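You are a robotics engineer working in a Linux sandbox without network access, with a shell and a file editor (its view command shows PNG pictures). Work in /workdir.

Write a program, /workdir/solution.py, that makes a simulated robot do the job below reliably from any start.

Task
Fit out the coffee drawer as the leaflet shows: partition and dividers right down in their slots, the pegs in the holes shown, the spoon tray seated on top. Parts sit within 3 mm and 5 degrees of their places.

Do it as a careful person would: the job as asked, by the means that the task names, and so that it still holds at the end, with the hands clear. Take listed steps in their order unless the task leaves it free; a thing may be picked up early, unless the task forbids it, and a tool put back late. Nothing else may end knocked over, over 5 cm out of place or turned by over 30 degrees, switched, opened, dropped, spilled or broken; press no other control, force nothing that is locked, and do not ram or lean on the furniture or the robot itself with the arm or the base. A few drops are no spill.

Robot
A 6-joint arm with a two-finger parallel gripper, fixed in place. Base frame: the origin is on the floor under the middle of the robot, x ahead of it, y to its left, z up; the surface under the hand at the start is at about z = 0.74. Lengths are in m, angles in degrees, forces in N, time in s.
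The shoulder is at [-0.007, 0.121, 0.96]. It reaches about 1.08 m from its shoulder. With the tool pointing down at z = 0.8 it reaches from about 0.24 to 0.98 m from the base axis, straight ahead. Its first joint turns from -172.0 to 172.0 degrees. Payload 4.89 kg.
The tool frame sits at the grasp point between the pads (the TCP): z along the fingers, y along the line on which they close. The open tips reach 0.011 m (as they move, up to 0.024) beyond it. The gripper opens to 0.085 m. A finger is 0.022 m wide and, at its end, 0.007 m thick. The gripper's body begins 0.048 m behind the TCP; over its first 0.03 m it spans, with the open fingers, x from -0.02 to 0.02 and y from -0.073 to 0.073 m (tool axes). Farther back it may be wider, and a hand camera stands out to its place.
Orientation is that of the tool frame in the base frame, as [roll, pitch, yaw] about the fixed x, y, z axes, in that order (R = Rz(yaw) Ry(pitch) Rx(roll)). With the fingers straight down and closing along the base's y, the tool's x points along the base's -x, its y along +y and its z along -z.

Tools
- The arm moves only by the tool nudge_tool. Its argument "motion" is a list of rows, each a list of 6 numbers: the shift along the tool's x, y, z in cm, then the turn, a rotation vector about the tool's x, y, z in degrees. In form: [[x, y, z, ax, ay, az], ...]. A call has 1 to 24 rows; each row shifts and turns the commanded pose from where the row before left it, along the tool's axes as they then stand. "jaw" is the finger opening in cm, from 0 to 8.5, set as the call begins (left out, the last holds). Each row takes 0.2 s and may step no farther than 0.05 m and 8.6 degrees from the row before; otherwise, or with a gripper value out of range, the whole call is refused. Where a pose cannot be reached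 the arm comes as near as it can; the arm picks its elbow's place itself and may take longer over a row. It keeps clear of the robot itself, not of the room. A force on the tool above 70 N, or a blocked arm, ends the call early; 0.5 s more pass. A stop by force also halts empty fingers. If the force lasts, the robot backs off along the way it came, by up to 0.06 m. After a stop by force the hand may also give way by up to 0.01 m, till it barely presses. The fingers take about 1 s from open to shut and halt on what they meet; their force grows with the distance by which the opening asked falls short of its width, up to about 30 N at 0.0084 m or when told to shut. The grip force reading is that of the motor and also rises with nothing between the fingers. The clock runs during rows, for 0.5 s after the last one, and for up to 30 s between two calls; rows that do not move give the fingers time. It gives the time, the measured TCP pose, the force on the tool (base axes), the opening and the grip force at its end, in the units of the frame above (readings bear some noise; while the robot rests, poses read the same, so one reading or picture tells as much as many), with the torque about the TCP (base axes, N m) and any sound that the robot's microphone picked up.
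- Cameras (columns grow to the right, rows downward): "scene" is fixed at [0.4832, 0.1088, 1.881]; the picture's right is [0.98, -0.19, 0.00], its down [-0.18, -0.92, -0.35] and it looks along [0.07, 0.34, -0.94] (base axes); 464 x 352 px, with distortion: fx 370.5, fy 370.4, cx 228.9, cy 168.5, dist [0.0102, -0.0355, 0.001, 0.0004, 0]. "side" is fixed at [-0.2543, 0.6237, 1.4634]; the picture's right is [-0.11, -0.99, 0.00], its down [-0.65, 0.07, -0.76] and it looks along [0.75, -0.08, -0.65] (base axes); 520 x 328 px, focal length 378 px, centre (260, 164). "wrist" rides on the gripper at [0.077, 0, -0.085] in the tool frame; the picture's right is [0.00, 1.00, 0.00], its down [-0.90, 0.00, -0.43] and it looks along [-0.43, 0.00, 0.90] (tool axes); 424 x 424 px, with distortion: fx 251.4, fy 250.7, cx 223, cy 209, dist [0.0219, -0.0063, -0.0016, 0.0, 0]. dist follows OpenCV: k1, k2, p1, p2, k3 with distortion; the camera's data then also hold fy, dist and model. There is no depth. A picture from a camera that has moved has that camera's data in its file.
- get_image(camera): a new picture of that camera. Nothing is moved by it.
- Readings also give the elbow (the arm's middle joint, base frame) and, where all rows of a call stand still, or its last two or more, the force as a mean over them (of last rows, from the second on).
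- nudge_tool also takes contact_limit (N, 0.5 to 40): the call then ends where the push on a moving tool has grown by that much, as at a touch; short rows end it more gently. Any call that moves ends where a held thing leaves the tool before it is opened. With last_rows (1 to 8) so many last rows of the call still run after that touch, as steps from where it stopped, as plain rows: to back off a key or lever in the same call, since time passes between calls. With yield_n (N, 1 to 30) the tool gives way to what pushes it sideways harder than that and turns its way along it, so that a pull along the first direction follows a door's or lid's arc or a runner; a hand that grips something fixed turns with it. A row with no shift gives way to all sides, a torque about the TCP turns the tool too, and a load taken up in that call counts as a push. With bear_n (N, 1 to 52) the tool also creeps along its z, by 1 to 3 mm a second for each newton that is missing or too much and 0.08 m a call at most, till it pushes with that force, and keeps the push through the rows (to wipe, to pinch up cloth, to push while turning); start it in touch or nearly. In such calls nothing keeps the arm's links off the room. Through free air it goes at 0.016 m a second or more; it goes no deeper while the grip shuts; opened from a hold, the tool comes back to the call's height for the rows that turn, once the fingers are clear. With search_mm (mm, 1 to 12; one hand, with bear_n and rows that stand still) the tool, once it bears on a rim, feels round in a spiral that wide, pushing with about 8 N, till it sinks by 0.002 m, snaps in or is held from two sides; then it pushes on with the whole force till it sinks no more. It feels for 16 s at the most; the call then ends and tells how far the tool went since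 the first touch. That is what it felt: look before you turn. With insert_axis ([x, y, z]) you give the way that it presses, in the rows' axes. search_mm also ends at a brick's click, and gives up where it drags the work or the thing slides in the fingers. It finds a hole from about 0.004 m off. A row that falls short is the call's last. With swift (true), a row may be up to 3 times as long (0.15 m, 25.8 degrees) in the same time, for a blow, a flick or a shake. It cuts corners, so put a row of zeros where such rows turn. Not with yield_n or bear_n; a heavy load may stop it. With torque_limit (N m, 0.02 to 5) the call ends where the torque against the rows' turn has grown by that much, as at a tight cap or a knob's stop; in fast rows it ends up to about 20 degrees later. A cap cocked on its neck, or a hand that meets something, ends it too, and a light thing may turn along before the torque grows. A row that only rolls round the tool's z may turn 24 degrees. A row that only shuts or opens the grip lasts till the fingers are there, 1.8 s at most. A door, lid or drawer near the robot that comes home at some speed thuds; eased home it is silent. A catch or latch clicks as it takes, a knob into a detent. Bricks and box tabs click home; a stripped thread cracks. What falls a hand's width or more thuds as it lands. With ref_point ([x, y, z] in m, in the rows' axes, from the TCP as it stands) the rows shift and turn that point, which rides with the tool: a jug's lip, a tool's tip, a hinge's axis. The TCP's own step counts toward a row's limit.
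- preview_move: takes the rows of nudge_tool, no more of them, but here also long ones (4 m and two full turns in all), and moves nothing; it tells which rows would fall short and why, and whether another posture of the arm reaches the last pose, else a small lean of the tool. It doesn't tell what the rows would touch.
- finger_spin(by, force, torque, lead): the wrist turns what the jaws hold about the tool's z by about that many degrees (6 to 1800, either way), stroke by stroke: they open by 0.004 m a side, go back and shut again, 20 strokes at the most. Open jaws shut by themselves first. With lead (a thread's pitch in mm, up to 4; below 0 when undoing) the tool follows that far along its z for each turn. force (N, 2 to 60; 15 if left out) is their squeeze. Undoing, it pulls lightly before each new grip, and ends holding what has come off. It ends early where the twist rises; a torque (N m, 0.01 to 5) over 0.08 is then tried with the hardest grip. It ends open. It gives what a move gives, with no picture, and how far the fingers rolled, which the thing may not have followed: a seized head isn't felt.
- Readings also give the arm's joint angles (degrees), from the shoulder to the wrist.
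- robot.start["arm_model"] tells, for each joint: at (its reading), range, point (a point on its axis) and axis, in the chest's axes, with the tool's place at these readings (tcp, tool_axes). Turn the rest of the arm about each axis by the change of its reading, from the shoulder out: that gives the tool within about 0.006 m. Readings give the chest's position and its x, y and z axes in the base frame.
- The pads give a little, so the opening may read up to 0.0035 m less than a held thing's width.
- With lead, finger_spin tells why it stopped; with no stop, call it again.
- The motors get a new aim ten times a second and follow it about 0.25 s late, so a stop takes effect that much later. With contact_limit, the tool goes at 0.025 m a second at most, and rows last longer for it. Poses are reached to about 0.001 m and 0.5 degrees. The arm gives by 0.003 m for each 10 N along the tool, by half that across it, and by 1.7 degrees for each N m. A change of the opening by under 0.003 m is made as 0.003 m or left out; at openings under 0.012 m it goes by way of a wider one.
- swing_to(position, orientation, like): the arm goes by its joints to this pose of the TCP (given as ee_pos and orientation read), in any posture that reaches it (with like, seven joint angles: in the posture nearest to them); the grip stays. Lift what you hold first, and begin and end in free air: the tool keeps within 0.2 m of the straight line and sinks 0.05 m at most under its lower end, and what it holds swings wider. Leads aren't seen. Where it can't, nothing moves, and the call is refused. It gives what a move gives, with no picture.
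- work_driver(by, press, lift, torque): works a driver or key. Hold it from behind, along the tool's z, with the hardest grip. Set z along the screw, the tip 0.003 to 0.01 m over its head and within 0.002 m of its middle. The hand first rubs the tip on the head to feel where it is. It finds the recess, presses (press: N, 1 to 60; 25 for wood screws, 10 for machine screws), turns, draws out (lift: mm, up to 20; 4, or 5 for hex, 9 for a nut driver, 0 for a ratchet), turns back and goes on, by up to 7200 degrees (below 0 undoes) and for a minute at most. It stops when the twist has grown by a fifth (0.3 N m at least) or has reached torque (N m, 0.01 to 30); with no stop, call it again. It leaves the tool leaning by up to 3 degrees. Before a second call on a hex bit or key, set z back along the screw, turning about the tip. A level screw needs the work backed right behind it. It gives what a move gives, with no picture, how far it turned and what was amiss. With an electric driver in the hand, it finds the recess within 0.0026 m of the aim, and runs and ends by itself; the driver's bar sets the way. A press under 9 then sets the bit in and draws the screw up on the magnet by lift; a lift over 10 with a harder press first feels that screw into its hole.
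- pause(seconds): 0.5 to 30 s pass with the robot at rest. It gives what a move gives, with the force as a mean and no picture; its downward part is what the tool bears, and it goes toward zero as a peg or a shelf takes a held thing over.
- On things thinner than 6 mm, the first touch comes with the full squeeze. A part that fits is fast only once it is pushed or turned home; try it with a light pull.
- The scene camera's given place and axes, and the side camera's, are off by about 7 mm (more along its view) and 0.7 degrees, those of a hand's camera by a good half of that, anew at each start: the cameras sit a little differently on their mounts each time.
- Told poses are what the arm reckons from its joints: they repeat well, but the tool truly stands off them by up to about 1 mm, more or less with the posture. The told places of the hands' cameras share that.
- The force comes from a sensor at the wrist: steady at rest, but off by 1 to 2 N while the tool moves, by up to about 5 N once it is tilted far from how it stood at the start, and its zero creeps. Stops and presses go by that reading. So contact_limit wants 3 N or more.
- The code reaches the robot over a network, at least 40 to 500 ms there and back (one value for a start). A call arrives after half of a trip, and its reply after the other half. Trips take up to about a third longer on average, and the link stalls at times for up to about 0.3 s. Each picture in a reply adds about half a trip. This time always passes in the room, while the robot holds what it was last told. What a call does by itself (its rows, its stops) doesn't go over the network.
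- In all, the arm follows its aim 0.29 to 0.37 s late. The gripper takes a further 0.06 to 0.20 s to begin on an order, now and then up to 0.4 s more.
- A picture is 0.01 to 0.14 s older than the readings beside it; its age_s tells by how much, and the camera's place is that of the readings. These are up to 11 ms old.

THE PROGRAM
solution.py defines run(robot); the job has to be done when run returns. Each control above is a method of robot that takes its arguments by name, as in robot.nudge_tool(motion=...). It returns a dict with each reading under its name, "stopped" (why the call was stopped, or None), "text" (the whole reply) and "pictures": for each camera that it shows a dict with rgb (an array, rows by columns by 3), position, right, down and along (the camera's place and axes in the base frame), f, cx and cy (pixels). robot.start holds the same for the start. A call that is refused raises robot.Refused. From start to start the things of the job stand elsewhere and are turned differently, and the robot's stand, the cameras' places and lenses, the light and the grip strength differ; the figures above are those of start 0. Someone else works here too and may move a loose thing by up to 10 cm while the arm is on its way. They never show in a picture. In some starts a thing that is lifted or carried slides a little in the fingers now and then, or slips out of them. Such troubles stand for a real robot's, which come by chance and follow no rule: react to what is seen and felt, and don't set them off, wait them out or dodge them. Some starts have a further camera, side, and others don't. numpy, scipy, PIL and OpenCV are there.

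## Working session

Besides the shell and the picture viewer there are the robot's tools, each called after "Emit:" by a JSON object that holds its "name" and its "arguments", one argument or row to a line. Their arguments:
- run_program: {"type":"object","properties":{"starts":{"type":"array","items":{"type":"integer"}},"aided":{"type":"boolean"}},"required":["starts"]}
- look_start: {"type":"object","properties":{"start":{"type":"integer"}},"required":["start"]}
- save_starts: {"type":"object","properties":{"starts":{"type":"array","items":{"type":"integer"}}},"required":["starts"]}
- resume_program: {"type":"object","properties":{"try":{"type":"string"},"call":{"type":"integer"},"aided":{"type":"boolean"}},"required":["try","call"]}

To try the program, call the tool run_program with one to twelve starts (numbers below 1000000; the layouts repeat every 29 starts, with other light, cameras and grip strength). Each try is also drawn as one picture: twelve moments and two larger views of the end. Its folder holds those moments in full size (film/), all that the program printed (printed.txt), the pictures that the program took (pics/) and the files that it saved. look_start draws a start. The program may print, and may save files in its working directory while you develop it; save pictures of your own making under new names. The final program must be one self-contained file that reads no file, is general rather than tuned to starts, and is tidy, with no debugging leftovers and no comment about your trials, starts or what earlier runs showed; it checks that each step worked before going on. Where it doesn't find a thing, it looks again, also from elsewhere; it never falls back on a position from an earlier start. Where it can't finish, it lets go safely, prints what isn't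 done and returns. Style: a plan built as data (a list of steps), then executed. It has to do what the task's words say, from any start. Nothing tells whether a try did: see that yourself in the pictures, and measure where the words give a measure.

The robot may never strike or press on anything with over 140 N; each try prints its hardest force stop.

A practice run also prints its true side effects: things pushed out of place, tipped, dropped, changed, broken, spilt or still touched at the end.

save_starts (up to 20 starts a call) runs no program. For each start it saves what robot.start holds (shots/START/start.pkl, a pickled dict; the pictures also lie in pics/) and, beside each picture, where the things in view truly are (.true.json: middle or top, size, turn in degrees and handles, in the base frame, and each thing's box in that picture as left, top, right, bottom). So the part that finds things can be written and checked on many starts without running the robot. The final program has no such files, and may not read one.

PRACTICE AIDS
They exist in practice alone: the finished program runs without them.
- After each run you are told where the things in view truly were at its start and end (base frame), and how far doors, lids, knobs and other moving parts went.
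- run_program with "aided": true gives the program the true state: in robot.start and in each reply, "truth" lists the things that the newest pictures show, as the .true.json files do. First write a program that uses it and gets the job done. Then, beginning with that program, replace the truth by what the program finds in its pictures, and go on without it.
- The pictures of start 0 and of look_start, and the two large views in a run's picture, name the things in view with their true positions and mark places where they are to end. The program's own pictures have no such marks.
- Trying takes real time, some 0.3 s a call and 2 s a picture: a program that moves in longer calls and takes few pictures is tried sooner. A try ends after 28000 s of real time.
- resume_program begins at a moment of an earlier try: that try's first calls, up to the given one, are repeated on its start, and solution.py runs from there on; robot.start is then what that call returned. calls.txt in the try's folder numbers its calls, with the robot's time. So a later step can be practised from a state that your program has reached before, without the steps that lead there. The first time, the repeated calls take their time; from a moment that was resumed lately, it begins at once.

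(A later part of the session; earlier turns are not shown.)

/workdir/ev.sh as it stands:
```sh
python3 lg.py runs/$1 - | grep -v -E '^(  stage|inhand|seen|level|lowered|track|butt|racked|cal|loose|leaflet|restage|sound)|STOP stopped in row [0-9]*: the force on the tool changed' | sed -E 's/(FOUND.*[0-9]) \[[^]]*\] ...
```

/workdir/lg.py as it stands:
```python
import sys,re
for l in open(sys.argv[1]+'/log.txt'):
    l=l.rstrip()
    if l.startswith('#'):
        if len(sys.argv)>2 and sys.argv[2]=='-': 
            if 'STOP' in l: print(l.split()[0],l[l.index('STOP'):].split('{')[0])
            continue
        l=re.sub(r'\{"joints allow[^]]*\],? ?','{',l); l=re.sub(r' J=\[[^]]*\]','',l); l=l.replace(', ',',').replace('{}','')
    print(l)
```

```bash
cd /workdir && sh ev.sh 032_start49 400 | sed -n '/STEP left long/,$p' | grep -v -E '^verify|^NOT SEATED' | cut -c1-125 | head -75
```

```text
STEP left long divider
take long divider [-20.0, 0.0, 23.4] [0.0, 180.0, 0.0] 0.02 10.4229
DROP
TROUBLE left long divider practice drop: the held thing left the tool
LOST long divider [-286.9, -5.4, 897.3] [0.08, 0.08, 89.39]
rack [-458.0, -151.0, 0.0] [0.0, 0.0, 74.0] 0.7374
HUNT long divider [-324.1, -55.9, 756.2] [-92.34, 87.9, -51.03] 0.8965 True
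FOUND long divider [-324.2, -55.2, 755.8] [-93.32, 88.47, -50.52] 0.8452
DRAG long divider [-324.2, -50.2, 783.5] [0.0, 180.0, -0.0] [-0.0713, -0.0838, 0.0]
FOUND long divider [-323.3, -152.9, 755.2] [-92.13, 89.89, -51.51] 0.841
STAGE [100.0, -280.0, 751.0] [80.93, 46.72, 46.72]
take long divider [-3.7, 22.2, -0.0] [-10.68, 122.05, -122.05] 0.06 -4.6427
TROUBLE left long divider the fingers missed the long divider
rack [-467.0, -190.0, 0.0] [0.0, 0.0, 56.0] 0.763
HUNT long divider [-323.4, -153.4, 755.0] [-90.85, 87.48, -51.87] 0.9584 True
FOUND long divider [-323.3, -153.1, 755.1] [-92.28, 88.95, -51.19] 0.8545
STAGE [200.0, -280.0, 751.0] [80.93, 46.72, 46.72]
take long divider [-29.7, 23.1, -0.0] [-20.53, 116.4, -116.4] 0.072 -5.012
#280 STOP stopped in row 1: the held thing left the tool; the commanded pose is now the measured one 
TROUBLE left long divider the fingers missed the long divider
rack [-473.0, -193.0, 0.0] [0.0, 0.0, 56.0] 0.7339
HUNT long divider [-327.3, -152.8, 755.0] [-91.04, 87.07, -51.77] 0.9532 True
FOUND long divider [-327.6, -152.8, 755.4] [-91.49, 88.26, -51.3] 0.8973
STAGE [100.0, -280.0, 751.0] [80.93, 46.72, 46.72]
take long divider [-22.5, 20.6, -0.0] [-0.0, 127.28, -127.28] 0.072 -4.0974
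TROUBLE left long divider the hand met something on its way to the long divider
STAGE [100.0, -280.0, 751.0] [-80.93, -46.72, 46.72]
take long divider [22.5, -20.6, 0.0] [0.0, 127.28, 127.28] 0.072 -4.5879
TROUBLE left long divider the fingers missed the long divider
rack [-473.0, -193.0, 0.0] [0.0, 0.0, 54.0] 0.7264
HUNT long divider [-324.0, -152.3, 754.5] [-89.73, 85.38, -53.13] 0.9614 True
FOUND long divider [-323.9, -152.3, 754.2] [-90.24, 85.83, -53.2] 0.8903
STAGE [70.0, -141.9, 846.6] [121.5, -11.7, -121.5]
take long divider [-10.6, 21.8, -0.0] [-29.58, 110.4, -110.4] 0.072 -2.494
FOUND long divider [69.6, -140.3, 845.0] [117.28, -26.62, -121.98] 0.7114
STAGE [100.0, -280.0, 765.0] [0.0, 0.0, 60.0]
take long divider [60.7, 0.0, 26.8] [-0.0, -140.0, -0.0] 0.028 3.5268
FOUND long divider [99.1, -280.8, 765.5] [0.39, 0.32, 59.89] 0.9073
take long divider [-20.0, 0.0, 23.4] [0.0, 180.0, 0.0] 0.02 10.5154
STEP middle cross divider
take cross divider [-0.8, 0.0, 23.4] [0.0, 180.0, 0.0] 0.02 10.0595
DROP
TROUBLE middle cross divider practice drop: the held thing left the tool
LOST cross divider [-185.5, -43.4, 889.2] [0.2, -0.0, 0.19]
rack [-473.0, -193.0, 0.0] [0.0, 0.0, 54.0] 0.739
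HUNT cross divider [-185.3, -124.1, 870.9] [0.17, 0.39, -0.02] 0.8081 True
FOUND cross divider [-186.3, -124.4, 871.0] [-0.75, 0.61, 0.44] 0.6058
HUNT cross divider [-187.4, -127.2, 872.5] [-3.06, -11.52, -179.5] 0.6275 True
FOUND cross divider [-188.9, -121.6, 872.7] [-0.73, 9.54, -179.4] 0.4422
DRAG cross divider [-190.4, -136.5, 922.5] [-81.04, 140.36, 14.29] [-0.0259, -0.0305, 0.0]
FOUND cross divider [-147.0, -114.8, 859.3] [9.86, -5.09, -1.62] 0.3413
STAGE [100.0, -280.0, 765.0] [0.0, 0.0, 60.0]
take cross divider [70.8, 0.0, 25.4] [0.0, 180.0, 0.0] 0.028 5.083
TROUBLE middle cross divider the fingers missed the cross divider
rack [-473.0, -193.0, 0.0] [0.0, 0.0, 54.0] 0.7389
HUNT cross divider [-182.3, -216.2, 742.9] [-27.96, -111.27, 111.7] 0.9106 True
FOUND cross divider [-182.0, -216.6, 743.3] [-27.68, -111.12, 111.35] 0.9225
HUNT cross divider [-182.8, -216.3, 745.9] [87.39, -22.03, -21.99] 0.8202 True
FOUND cross divider [-182.3, -216.7, 745.9] [88.29, -22.21, -22.08] 0.5295
DRAG cross divider [-229.9, -226.5, 772.5] [-41.55, 155.05, 7.33] [-0.0659, -0.0235, 0.0]
FOUND cross divider [-181.6, -216.8, 745.7] [88.96, -22.73, -22.13] 0.5479
DRAG cross divider [-261.5, -209.9, 772.5] [-41.55, 155.05, 7.33] [-0.0659, -0.0235, 0.0]
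FOUND cross divider [-181.7, -216.2, 746.1] [88.31, -22.34, -22.43] 0.5489
DRAG cross divider [-198.3, -243.5, 772.5] [-41.55, 155.05, 7.33] [-0.1082, 0.0198, 0.0]
FOUND cross divider [-181.8, -216.2, 746.0] [88.33, -22.22, -22.28] 0.5241
TROUBLE middle cross divider no grip reaches the cross divider
rack [-473.0, -193.0, 0.0] [0.0, 0.0, 54.0] 0.7404
HUNT cross divider [-182.3, -215.3, 743.1] [-28.84, -112.13, 110.82] 0.9008 True
FOUND cross divider [-181.8, -215.8, 743.2] [-27.94, -110.43, 111.49] 0.9091
HUNT cross divider [-182.1, -215.3, 746.5] [87.06, -21.83, -22.33] 0.8172 True
FOUND cross divider [-182.2, -215.8, 746.0] [87.48, -22.02, -22.35] 0.5406
TROUBLE middle cross divider no grip reaches the cross divider
rack [-473.0, -193.0, 0.0] [0.0, 0.0, 54.0] 0.7415
HUNT cross divider [-181.9, -215.5, 743.2] [88.34, -21.74, -22.43] 0.9087 True
FOUND cross divider [-181.7, -215.5, 743.3] [89.06, -21.9, -22.92] 0.9108
```

```bash
cd /workdir; wc -l src/*.py; cat x_drop.py x2.py; cat src/70_job.py
```

```text
   247 src/10_model.py
   176 src/20_arm.py
   229 src/30_view.py
   245 src/40_find.py
   240 src/45_stray.py
   130 src/50_cell.py
   184 src/55_grasp.py
   274 src/60_survey.py
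   259 src/65_hand.py
   175 src/70_job.py
  2159 total


# practice drops: the fingers are opened on purpose at a random moment of a carry
import random as _random
_follow = Arm.follow
_drop = {"rows": None}
def _dropping(self, poses, **options):
    n = _drop["rows"]
    if n is None or options.get("contact_limit") or "jaw" in options or "bear_n" in options:
        return _follow(self, poses, **options)
    if len(poses) <= n:
        _drop["rows"] -= len(poses)
        return _follow(self, poses, **options)
    _drop["rows"] = None
    poses = list(poses)
    if n: _follow(self, poses[:n])
    gap = self.gap
    _follow(self, (poses[n:] + poses[-1:] * 3)[:3], jaw=min(8.5, round(gap * 100 + 1.2, 2)))
    self.set_gap(0)
    self.reading["stopped"] = "practice drop: the held thing left the tool"
    log("DROP")
    return False
Arm.follow = _dropping
_lift = Hand.lift_clear
def _lifted(self):
    _lift(self)
    if _drop.get("armed"):
        _drop["armed"] = False
        _drop["rows"] = _random.randint(2, 30)
Hand.lift_clear = _lifted
_carry = Job.carry_out
def _armed(self, step):
    _drop["armed"] = _random.random() < 0.45
    _drop["rows"] = None
    log("STEP", step.label)
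    try:
        _carry(self, step)
    except GiveUp as g:
        log("GIVEUP", g)
        cell = self.cell
        _pickle.dump(dict(parts=[(p.kind.name, p.pose, p.astray) for p in cell.parts], fixtures={n: [(b.pose, b.half) for b in bs] for n, bs in cell.fixtures.items()},
                          drawer=self.bench.drawer, rack=self.bench.rack, k=PLAN.index(step) if False else [s.label for s in PLAN].index(step.label), tint=cell.tint, corr=cell.correction), open("giveup.pkl", "wb"))
        raise
Job.carry_out = _armed
_run = run
def run(robot):
    try:
        _random.seed(str(robot.start["ee_pos"]) + str(robot.start["pictures"]["scene"]["position"]))
        _run(Rec(robot))
    except Exception:
        log(_tb.format_exc()); print(_tb.format_exc())


# ------------------------------------------------------------------------------------- the job

ATTEMPTS = 24


class Job:
    """Carries out the plan's steps, checking each."""

    def __init__(self, robot):
        self.cell = Cell(robot)
        self.arm, self.bench = self.cell.arm, Bench(self.cell)
        self.hand = Hand(self.bench)
        self.fitter = Fitter(self.hand)

    def carry_out(self, step):
        for count in range(ATTEMPTS):
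            if count % 8 == 0:
                self.cell.shunned.clear()
            try:
                if self.attempt(step):
                    return
            except Trouble as trouble:
                note("TROUBLE", step.label, trouble)
                print(f"{step.label}: {trouble}")
                self.hand.note_loss()
        raise GiveUp(f"the {step.label} would not go in")

    def attempt(self, step):
        bench, hand, kind = self.bench, self.hand, step.kind
        if self.cell.held:
            note("PUT BACK")
            hand.set_down(hand.origin)
        if bench.missing(kind):
            if bench.over_drawer(hand.last_seen) and self.inspect(step):
                return True
            bench.find_again(kind, hand.last_seen)
        parts = bench.loose(kind)
        parts = [part for part in parts if part.astray] or parts[:1 if kind in RACK_ORDER else None]
        places = bench.drawer @ step.place @ kind.turns[:1 if kind in RACK_ORDER else None]
        transfer = self.best_transfer(parts, places, fitting_grips)
        if transfer is None:
            self.restage(parts, places)
            return False
        if kind in RACK_ORDER and not transfer.part.astray:
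            bench.photograph_way()
        hand.take(transfer)
        if not self.fitter.insert(inv(bench.drawer) @ transfer.place):
            return False
        self.cell.parts.remove(hand.let_go())
        return self.inspect(step)

    def best_transfer(self, parts, places, grips):
        """Of parts of one kind, the easiest to bring to one of the places; those standing go first."""
        transfers = []
        for part in sorted(parts, key=lambda part: -round(part.pose[2, 2])):
            if not transfers or part.pose[2, 2] > 0.5:
                transfers += filter(None, [plan_transfer(self.cell, part, places, grips)])
        return max(transfers, key=lambda transfer: transfer.score, default=None)

    # --- making a part easier to take

    def restage(self, parts, places):
        """Moves a part that no grip brings home to where one does, or a stage nearer to that."""
        note("restage")
        stages = self.stages(parts[0], places)
        for rests in stages:
            transfer = self.best_transfer(parts, rests, all_grips)
            if transfer:
                note("STAGE", pp(inv(self.bench.drawer) @ transfer.place))
                self.hand.take(transfer)
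                return self.hand.set_down(transfer.place)
        if any(self.make_room(part, stages[0]) for part in parts):
            return
        for part in parts:
            drag = plan_drag(self.cell, part, self.bench.drawer)
            if drag:
                return self.hand.drag(part, *drag)
        self.cell.parts = [part for part in self.cell.parts if part not in parts]
        raise Trouble(f"no grip reaches the {parts[0].kind.name}")

    def stages(self, part, places):
        """Sets of free poses in front of the drawer.  From each, a grip leads to the one before or to the places."""
        bench, cell, kind = self.bench, self.cell, part.kind
        view, = bench.sweep([(0, -0.26, 90, 0, 0.42)])
        spheres, boxes = part_spheres(kind), cell.boxes(part)

        def free(pose):
            points = moved(pose, spheres[:, :3])
            below = np.c_[points[:, :2], np.full(len(points), TABLE_Z)]
            littered = (view.read(view.marks["tinted"], view.project(below)) > 0) & view.sees(below, cell.boxes())
            return littered.mean() < 0.1 and all((box.distance(points) > spheres[:, 3]).all() for box in boxes)

        def on_table(*stances):
            poses = [spot @ turn(z=yaw) @ stance for spot in spots for yaw in range(0, 360, 30) for stance in stances]
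            return [pose for pose in poses if all(free(shift(*aside) @ pose) for aside in ring(0.02, 0, 4))]

        spots = [bench.drawer @ shift(x, y) for x, y in product(np.arange(-0.3, 0.25, 0.1), (-0.23, -0.28))]
        spots = [spot for spot in spots if norm((spot[:3, 3] - cell.kinematics.base)[:2]) > 0.43]
        spots = sorted(spots, key=lambda spot: norm(spot[:3, 3] - part.pose[:3, 3]))[:2 if kind is PEG else None]
        ready, *others = stances_on_table(kind)
        onward = [(plan_transfer(cell, part, places, start=pose), pose) for pose in on_table(ready)]
        best = max((transfer.score for transfer, _ in onward if transfer), default=0)
        ready = [pose @ kind.turns for transfer, pose in onward if transfer and transfer.score > best - 1.5]
        leaning = list(filter(free, (bench.drawer @ pose for pose in stances_on_panel(kind))))
        lying = [shift(z=0.008) @ pose for pose in on_table(*others)]
        return [np.reshape(poses, (-1, 4, 4)) for poses in (ready, leaning, lying)]

    def make_room(self, part, places):
        """Shifts the block a little if that frees a part."""
        for block in self.bench.loose(BLOCK):
            start = block.pose
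            away = np.sign(moved(inv(start), part.pose[:3, 3])[1])
            for along, across in product((0, 0.02, -0.02), (0.015, 0.025)):
                block.pose = goal = start @ shift(along, -away * across)
                points = moved(goal, part_spheres(BLOCK)[:, :3])
                fits = all((box.distance(points) > 0.005).all() for box in self.cell.boxes(block, part))
                frees = fits and plan_transfer(self.cell, part, places, all_grips)
                block.pose = start
                transfer = frees and plan_transfer(self.cell, block, goal @ BLOCK.turns)
                if transfer:
                    note("make room", along, across)
                    self.hand.take(transfer._replace(place=goal @ transfer.turn))
                    self.hand.set_down(goal @ transfer.turn)
                    return True
        return False

    # --- checking

    def inspect(self, step):
        """Looks from three sides whether the step's part sits in its place."""
        bench = self.bench
        x, y, z = moved(step.place, step.kind.half[2] * UP)
        views = bench.sweep([(x, y, heading, 22, 0.24) for heading in (175, 90, 5)], z)
        bench.track_drawer(views)
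        part = Part(step.kind, bench.drawer @ step.place)
        fit = refine(views, part, bench.others(part), bench.screens(), (0.002, 0.002, 0.004, 1, 1, 1), (4, 2, 2))
        error = inv(part.pose) @ fit.pose
        note("verify", step.label, pp(error), fit.support, fit.count)
        if fit.support < 0.5 or norm(error[:2, 3]) > 0.005 or error[2, 3] > 0.003:
            note("NOT SEATED")
            return False
        self.cell.parts.append(part)
        bench.fitted[step.label] = part
        return True

    def withdraw(self):
        """Leaves what the hand holds where it was taken, or else on what is below, and goes clear."""
        cell, hand = self.cell, self.hand
        hand.note_loss()
        if cell.held:
            with suppress(Trouble):
                hand.set_down(hand.origin)
        if cell.held:
            with suppress(Trouble):
                cell.touch(shift(z=-0.3) @ self.arm.aim, 6)
                hand.let_go()
        with suppress(Trouble):
            cell.go(cell.hub(cell.bearing(self.arm.pose[:3, 3])))


def run(robot):
    job = Job(robot)
    try:
        job.bench.survey()
        for step in PLAN:
            job.carry_out(step)
    except (Trouble, GiveUp, robot.Refused) as trouble:
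        print("Stopped:", trouble)
        note("Stopped:", trouble)
    finally:
        job.withdraw()
    left = [step.label for step in PLAN if step.label not in job.bench.fitted]
    print("Not done: " + ", ".join(left) if left else "The drawer is fitted out.")
```

```bash
cd /workdir; cat src/10_model.py src/20_arm.py
```

```text
"""Fits out the coffee drawer as its leaflet shows.

Lengths are in metres, angles in degrees, poses are 4x4 matrices.  The drawer's frame has its
origin under the middle of the hole grid, x to the drawer's right and y to its back.
"""
import heapq
from collections import namedtuple
from contextlib import suppress
from dataclasses import dataclass
from functools import cache, cached_property, partial
from itertools import product

import cv2
import numpy as np
from numpy.linalg import inv, norm
from scipy.ndimage import map_coordinates
from scipy.optimize import least_squares
from scipy.spatial.transform import Rotation


# ------------------------------------------------------------------------------------ geometry

UP = np.array([0.0, 0.0, 1.0])


def shift(x=0.0, y=0.0, z=0.0):
    pose = np.eye(4)
    pose[:3, 3] = x, y, z
    return pose


def turn(x=0.0, y=0.0, z=0.0):
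    pose = np.eye(4)
    pose[:3, :3] = cv2.Rodrigues(np.radians([x, y, z], dtype=float))[0]
    return pose


def level_pose(x, y, z, yaw):
    return shift(x, y, z) @ turn(z=yaw)


def hand_pose(position, heading, tilt=0.0):
    """The tool pointing down, its camera looking along heading, leaning that way by tilt."""
    return shift(*position) @ turn(z=heading) @ turn(y=180 - tilt)


def nudged(pose, change):
    return pose @ shift(*change[:3]) @ turn(*change[3:6])


def moved(pose, points):
    return np.asarray(points, float) @ pose[:3, :3].T + pose[:3, 3]


def yaw_of(pose):
    return np.degrees(np.arctan2(pose[1, 0], pose[0, 0]))


def turn_of(pose):
    return Rotation.from_matrix(pose[:3, :3]).as_rotvec(degrees=True)


def wrapped(angle):
    return (angle + 180) % 360 - 180


def apart(a, b):
    """Distance and angle between two poses."""
    step = inv(a) @ b
    return norm(step[:3, 3]), norm(turn_of(step))


def lattice(xs, ys, zs):
    return np.array(list(product(*map(np.atleast_1d, (xs, ys, zs)))), float)


def ring(radius, z, count=24):
    angles = np.arange(count) * 2 * np.pi / count
    return np.c_[radius * np.cos(angles), radius * np.sin(angles), np.full(count, z)]


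def between(start, goal, step=0.01, swing=3.0, eased=False):
    """Poses on the straight way from start (left out) to goal."""
    distance, angle = apart(start, goal)
    count = int(np.ceil(max(distance / step, angle / swing, 1) * (1.5 if eased else 1)))
    share = np.arange(1, count + 1) / count
    if eased:
        share = share * share * (3 - 2 * share)
    rotation = turn_of(inv(start) @ goal)
    poses = np.tile(np.eye(4), (count, 1, 1))
    turns = Rotation.from_rotvec(np.outer(share, rotation), degrees=True).as_matrix()
    poses[:, :3, :3] = start[:3, :3] @ turns
    poses[:, :3, 3] = start[:3, 3] + np.outer(share, goal[:3, 3] - start[:3, 3])
    return poses


class Box(namedtuple("Box", "pose half")):
    SIGNS = lattice((-1, 1), (-1, 1), (-1, 1))

    @staticmethod
    def spanning(xs, ys, zs):
        limits = np.array([xs, ys, zs], float)
        return Box(shift(*limits.mean(1)), abs(limits[:, 1] - limits[:, 0]) / 2)

    def at(self, pose):
        return Box(pose @ self.pose, self.half)

    @property
    def corners(self):
        return moved(self.pose, self.SIGNS * self.half)

    def distance(self, points):
        beyond = abs(moved(inv(self.pose), points)) - self.half
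        return norm(np.maximum(beyond, 0), axis=-1) + np.minimum(beyond.max(-1), 0)

    def entry(self, eye, points):
        """At what share of its way to each point a ray from eye meets the box."""
        back = inv(self.pose)
        eye = moved(back, eye)
        rays = moved(back, points) - eye + 1e-12
        a, b = (-self.half - eye) / rays, (self.half - eye) / rays
        enter, leave = np.minimum(a, b).max(-1), np.maximum(a, b).min(-1)
        return np.where((enter < leave) & (enter > 0), enter, np.inf)


def placed(boxes, pose):
    return [box.at(pose) for box in boxes]


# ------------------------------------------------------------------------------------- the kit

TABLE_Z, FLOOR_Z, BOARD_Z, RIM_Z, PANEL_Z = 0.740, 0.752, 0.7645, 0.826, 0.846
RACK_Z, RACK_PITCH = 0.746, 0.036
HOLE_PITCH, HOLE_RADIUS = 0.032, 0.0049
HOLES = lattice((np.arange(4) - 1.5) * HOLE_PITCH, (np.arange(6) - 2.5) * HOLE_PITCH, BOARD_Z)
PEG_RADIUS, PEG_BODY, PIN_RADIUS, PIN_LENGTH = 0.011, 0.058, 0.0048, 0.011
TRAY_FEET = 0.008

WALL_BOXES = [Box.spanning(*limits) for limits in (
    ((-0.2845, -0.2727), (-0.117, 0.117), (TABLE_Z, RIM_Z)),
    ((0.0875, 0.0995), (-0.117, 0.117), (TABLE_Z, RIM_Z)),
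    ((-0.2845, 0.0995), (0.105, 0.117), (TABLE_Z, RIM_Z)),
    ((-0.2845, 0.0995), (-0.117, -0.105), (TABLE_Z, RIM_Z)),
    ((-0.2765, 0.0915), (-0.117, -0.109), (TABLE_Z, 0.837)),
    ((-0.2975, 0.1125), (-0.137, -0.117), (TABLE_Z, PANEL_Z)),
    ((-0.160, -0.025), (-0.172, -0.137), (0.785, 0.836)))]
FLOOR_BOX = Box.spanning((-0.2845, 0.0995), (-0.117, 0.117), (TABLE_Z, FLOOR_Z))
BOARD_BOX = Box.spanning((-0.086, 0.0875), (-0.105, 0.105), (TABLE_Z, BOARD_Z))
DRAWER_BOXES = WALL_BOXES + [FLOOR_BOX, BOARD_BOX]
RACK_BASE = Box.spanning((-0.080, 0.080), (-0.105, 0.105), (TABLE_Z, RACK_Z))
RACK_RAILS = [Box.spanning((side * 0.058, side * 0.080), (-0.105, 0.105), (TABLE_Z, 0.760)) for side in (-1, 1)]
SHEET, SHEET_SIZE = shift(z=0.8204) @ turn(x=60), (0.420, 0.297)
LEAFLET_BOXES = [Box.spanning((-0.213, 0.213), (0, 0.300), (-0.15, 0.003)).at(SHEET),
                 Box.spanning((-0.215, 0.215), (-0.016, 0.230), (TABLE_Z, 0.823))]

# The table round the drawer: the part of it where plates may lie, and all of it.
PLATE_GROUND = Box.spanning((-0.68, 0.47), (-0.41, 0.28), (TABLE_Z, 0.76))
LOOSE_GROUND = Box.spanning((-0.66, 0.55), (-0.45, 0.38), (TABLE_Z, 0.80))


@dataclass(frozen=True)
class Kind:
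    """A sort of part.  Its frame lies in the middle of its main body, z up as it is fitted."""
    name: str
    size: tuple
    colour: str
    notches: tuple = ()
    notched_side: int = 0

    @property
    def half(self):
        return np.array(self.size) / 2

    @property
    def box(self):
        return Box(np.eye(4), self.half)

    @property
    def turns(self):
        """The turns that leave the part as it is."""
        return np.array([turn(z=angle) for angle in range(0, 360, 15 if self is PEG else 180)])


PARTITION = Kind("partition", (0.216, 0.009, 0.070), "red")
LONG = Kind("long divider", (0.216, 0.006, 0.050), "pale", (-0.052, 0.0, 0.052), 1)
CROSS = Kind("cross divider", (0.1775, 0.006, 0.050), "brown", (-0.029, 0.029), -1)
PEG = Kind("peg", (2 * PEG_RADIUS, 2 * PEG_RADIUS, PEG_BODY), "red")
TRAY = Kind("spoon tray", (0.200, 0.056, 0.020), "red")
BLOCK = Kind("peg block", (0.210, 0.040, 0.020), "brown")
RACK_ORDER = (PARTITION, LONG, LONG, CROSS, CROSS, CROSS)

PEG_OUTLINE = np.vstack([ring(PEG_RADIUS, -PEG_BODY / 2), ring(PEG_RADIUS, PEG_BODY / 2 - 0.002),
                         ring(PEG_RADIUS - 0.002, PEG_BODY / 2)])
PIN_BOX = Box.spanning((-PIN_RADIUS, PIN_RADIUS), (-PIN_RADIUS, PIN_RADIUS),
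                       (-PEG_BODY / 2 - PIN_LENGTH, -PEG_BODY / 2))
FEET_BOXES = [Box.spanning((end * 0.056, end * 0.096), (-0.025, 0.025), (-0.010 - TRAY_FEET, -0.010))
              for end in (-1, 1)]

# How pegs and the tray are laid out.
PEG_LYING = shift(z=TABLE_Z + PEG_RADIUS) @ turn(y=90)
PEG_ON_PIN = shift(z=TABLE_Z + PIN_LENGTH + PEG_BODY / 2)
PEG_IN_BLOCK = shift(z=TABLE_Z + BLOCK.size[2] + PEG_BODY / 2)
TRAY_ON_FEET = shift(z=TABLE_Z + TRAY_FEET + TRAY.half[2])


@dataclass(eq=False)
class Part:
    """A part is astray when it does not stand as such parts are laid out."""
    kind: Kind
    pose: np.ndarray
    astray: bool = False

    @property
    def boxes(self):
        return placed([self.kind.box] + {PEG: [PIN_BOX], TRAY: FEET_BOXES}.get(self.kind, []), self.pose)

    @property
    def outline(self):
        return PEG_OUTLINE if self.kind is PEG else self.kind.box.corners


# ------------------------------------------------------------------------------------ the plan

Step = namedtuple("Step", "label kind place")

LANE_X, LANE_HALF = -0.1857, 0.029
PLAN = [
    Step("partition", PARTITION, level_pose(-0.0924, 0, FLOOR_Z + 0.035, 90)),
    Step("right long divider", LONG, level_pose(LANE_X + LANE_HALF, 0, FLOOR_Z + 0.025, 90)),
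    Step("left long divider", LONG, level_pose(LANE_X - LANE_HALF, 0, FLOOR_Z + 0.025, 90)),
    Step("middle cross divider", CROSS, level_pose(LANE_X, 0, FLOOR_Z + 0.025, 0)),
    Step("back cross divider", CROSS, level_pose(LANE_X, 0.052, FLOOR_Z + 0.025, 0)),
    Step("front cross divider", CROSS, level_pose(LANE_X, -0.052, FLOOR_Z + 0.025, 0)),
    Step("back left peg", PEG, shift(-0.048, 0.048, BOARD_Z + PEG_BODY / 2)),
    Step("back right peg", PEG, shift(0.048, 0.048, BOARD_Z + PEG_BODY / 2)),
    Step("front left peg", PEG, shift(-0.048, -0.048, BOARD_Z + PEG_BODY / 2)),
    Step("front right peg", PEG, shift(0.048, -0.048, BOARD_Z + PEG_BODY / 2)),
    Step("spoon tray", TRAY, level_pose(LANE_X, 0, FLOOR_Z + 0.060, 90)),
]


class Trouble(Exception):
    """A move or a look did not turn out as it should."""


class GiveUp(Exception):
    """The job cannot be finished."""


# ----------------------------------------------------------------------------------- the robot

OPEN = 0.085


def tip_reach(gap):
    """How far the finger tips stand beyond the TCP at this opening."""
    return np.sqrt(0.0575 ** 2 - (gap / 2 - 0.0056) ** 2) - 0.033


@cache
def hand_spheres(gap):
    """The gripper and its camera as rows of x, y, z, radius in the tool frame."""
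    tip, side = tip_reach(gap), gap / 2
    swing = np.arccos((side - 0.0056) / 0.0575) - 1.0
    crank = (0.0306 + 0.0318 * np.cos(swing), -0.0835 + 0.0318 * np.sin(swing))
    knuckle, hinge = (side + 0.0255, tip - 0.051), (side + 0.0075, tip - 0.0445)
    links = (((side + 0.0037, tip - 0.0035), (side + 0.0037, tip - 0.035), 0.0038, (-0.0076, 0, 0.0076)),
             ((side + 0.007, tip - 0.038), knuckle, 0.007, (-0.007, 0.007)),
             (knuckle, crank, 0.008, (0,)), (crank, (0.0306, -0.0835), 0.010, (0,)),
             (hinge, (0.0132, -0.0775), 0.008, (-0.012, 0.012)))
    finger = np.array([(x, y, z, radius) for start, end, radius, xs in links for x in xs
                       for y, z in np.linspace(start, end, int(norm(np.subtract(end, start)) / radius / 1.4) + 2)]
                      + [(0, 0.018, -0.083, 0.022), (0, 0.012, -0.100, 0.031)])
    body = [(0, 0, -0.122, 0.040), (0, 0, -0.148, 0.042), (0, 0, -0.180, 0.046),
            (0.050, 0, -0.110, 0.020), (0.083, 0, -0.098, 0.026)]
    return np.vstack([finger, finger * (1, -1, 1, 1), body])


def hand_boxes(gap):
    """What of the hand its own camera sees, in the tool frame."""
    tip, side = tip_reach(gap), gap / 2
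    boxes = [Box.spanning((-0.030, 0.024), (-0.04, 0.04), (-0.075, -0.060))]
    for sign in (-1, 1):
        boxes += [Box.spanning(xs, sign * np.array(ys), zs) for xs, ys, zs in (
            ((-0.0115, 0.0115), (side, side + 0.009), (tip - 0.038, tip)),
            ((-0.015, 0.015), (side, side + 0.034), (tip - 0.060, tip - 0.030)),
            ((-0.020, 0.020), (side * 0.6, 0.075), (-0.075, tip - 0.042)))]
    return boxes


def part_spheres(kind):
    """A held part as spheres in its own frame."""
    if kind is PEG:
        pin = [(0, 0, -PEG_BODY / 2 - PIN_LENGTH + PIN_RADIUS, PIN_RADIUS)]
        return np.array([(0, 0, z, PEG_RADIUS) for z in (-0.019, 0, 0.019)] + pin)
    radius = 0.003
    spans = [np.linspace(-h, h, int(np.ceil(h / 0.012)) + 1) for h in kind.half - radius]
    return np.c_[lattice(*spans), np.full(np.prod([len(s) for s in spans]), radius)]


class Kinematics:
    """Closed-form posture of the arm (elbow up) from the robot's own description of its joints."""

    def __init__(self, start):
        model = start["arm_model"]
        points = np.array(model["point"]) + start["chest position"]
        axes, tcp = np.array(model["axis"]), np.array(model["tcp"]) + start["chest position"]
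        side = axes[1] / norm(axes[1])

        def in_plane(a, b):
            return norm(np.cross(points[a] - points[b], side))

        self.base = points[0]
        self.upper, self.fore = in_plane(1, 3), in_plane(3, 4)
        wrist = points[5] + axes[5] * ((points[6] - points[5]) @ axes[5])
        self.link = norm(np.cross(wrist - points[4], side))
        self.offset, self.tool = (wrist - self.base) @ side, norm(tcp - wrist)

    def bearing(self, position):
        return np.degrees(np.arctan2(position[1] - self.base[1], position[0] - self.base[0]))

    def solve(self, poses):
        """For each pose: the reach to spare (below 0 if there is none) and spheres round the arm."""
        x_axis, z_axis = poses[:, :3, 0], poses[:, :3, 2]
        wrist = poses[:, :3, 3] - self.tool * z_axis - self.base
        radius = np.maximum(np.hypot(wrist[:, 0], wrist[:, 1]), self.offset + 1e-6)
        pan = np.arctan2(wrist[:, 1], wrist[:, 0]) - np.arcsin(self.offset / radius)
        ahead = np.c_[np.cos(pan), np.sin(pan), 0 * pan]
        side = np.cross(UP, ahead)
        link = np.cross(z_axis, side)
        bend = norm(link, axis=1)
        link /= bend[:, None] + 1e-9
        roll = np.degrees(np.arctan2((np.cross(link, z_axis) * x_axis).sum(1), -(link * x_axis).sum(1)))
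        knuckle = wrist - self.link * link
        out, rise = (knuckle * ahead).sum(1), knuckle[:, 2]
        span = np.hypot(out, rise)
        spare = np.minimum(self.upper + self.fore - 0.004 - span, out - 0.235)
        spare[(abs(roll) > 168) | (bend < 0.35) | ((link * ahead).sum(1) < -0.1)] = -1
        cosine = (span ** 2 + self.upper ** 2 - self.fore ** 2) / (2 * span * self.upper)
        lift = np.arctan2(rise, out) + np.arccos(np.clip(cosine, -1, 1))
        elbow = self.upper * (np.cos(lift)[:, None] * ahead + np.outer(np.sin(lift), UP))
        forearm_end = knuckle - self.offset * side
        centres = [wrist, wrist - 0.03 * z_axis, wrist - 0.05 * link, knuckle, knuckle - 0.03 * link,
                   knuckle - 0.06 * side, forearm_end, forearm_end - 0.02 * side]
        centres += [forearm_end + share * (elbow - forearm_end) for share in (0.2, 0.4, 0.6)]
        return spare, np.stack(centres, 1) + self.base, np.array([0.052] * 8 + [0.045] * 3)

    def clearance(self, poses, spheres, boxes, margin=0.05):
        """Least gap of hand and arm to the boxes and the table at each pose; -1 out of reach."""
        poses = np.asarray(poses).reshape(-1, 4, 4)
        spare, arm, arm_radii = self.solve(poses)
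        result = np.full(len(poses), -1.0)
        good = spare > 0
        hand = spheres[:, :3] @ poses[good, :3, :3].transpose(0, 2, 1) + poses[good, None, :3, 3]
        centres, radii = np.concatenate([hand, arm[good]], 1), np.r_[spheres[:, 3], arm_radii]
        bottoms = centres[..., 2] - radii
        gaps = np.minimum(bottoms - TABLE_Z + 0.003, margin)
        for box in boxes:
            near = bottoms < box.corners[:, 2].max() + margin
            gaps[near] = np.minimum(gaps[near], box.distance(centres[near]) - radii[near.nonzero()[1]])
        result[good] = gaps.min(1)
        return result


class Arm:
    """Moves the tool to poses in the base frame; keeps the pose last asked for and the latest readings."""

    def __init__(self, robot):
        self.robot, self.reading = robot, robot.start
        self.aim = self.pose

    @property
    def pose(self):
        pose = shift(*self.reading["ee_pos"])
        pose[:3, :3] = Rotation.from_euler("xyz", self.reading["orientation"], degrees=True).as_matrix()
        return pose

    @property
    def gap(self):
        return self.reading["finger_gap"]

    @property
    def load(self):
        """Force and torque on the tool."""
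        return np.r_[self.reading.get("mean force", self.reading["wrist_force"]), self.reading["moment"]]

    def follow(self, poses, **options):
        """Goes through the poses, one to a row; tells whether it got to the last."""
        for first in range(0, len(poses), 24):
            chain = [self.aim, *poses[first:first + 24]]
            steps = [inv(a) @ b for a, b in zip(chain, chain[1:])]
            rows = [[float(value) for value in (*step[:3, 3] * 100, *turn_of(step))] for step in steps]
            self.reading = self.robot.nudge_tool(motion=rows, **options)
            stopped, self.aim = self.reading["stopped"], chain[-1]
            if stopped and "row's line" in stopped:
                line = np.concatenate([between(a, b, 0.0001) for a, b in zip(chain, chain[1:])])
                self.aim = line[norm(line[:, :3, 3] - self.pose[:3, 3], axis=1).argmin()]
            elif stopped:
                self.aim = self.pose
            if stopped:
                return False
        return True

    def glide(self, *goals):
        chain = [self.aim, *goals]
        poses = [pose for a, b in zip(chain, goals) for pose in between(a, b, 0.04, 8.0, eased=True)]
        return self.follow(poses + poses[-1:])

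    def retrim(self):
        """In free air: takes up the creep between the pose asked for and the pose reached."""
        step = inv(self.aim) @ self.pose
        creep, noise = np.r_[step[:3, 3], turn_of(step)], np.repeat((0.0005, 0.2), 3)
        self.aim = nudged(self.aim, creep - np.clip(0.6 * creep, -noise, noise))

    def feel(self, goal, limit, step=0.004):
        """Goes slowly towards goal; tells whether it got there without meeting anything."""
        return self.follow([*between(self.aim, goal, step, 1.0), goal, goal, goal], contact_limit=limit)

    def rest(self, rows=3, **options):
        return self.follow([self.aim] * rows, **options)

    def set_gap(self, gap):
        self.rest(1, jaw=round(float(gap) * 100, 2))
```

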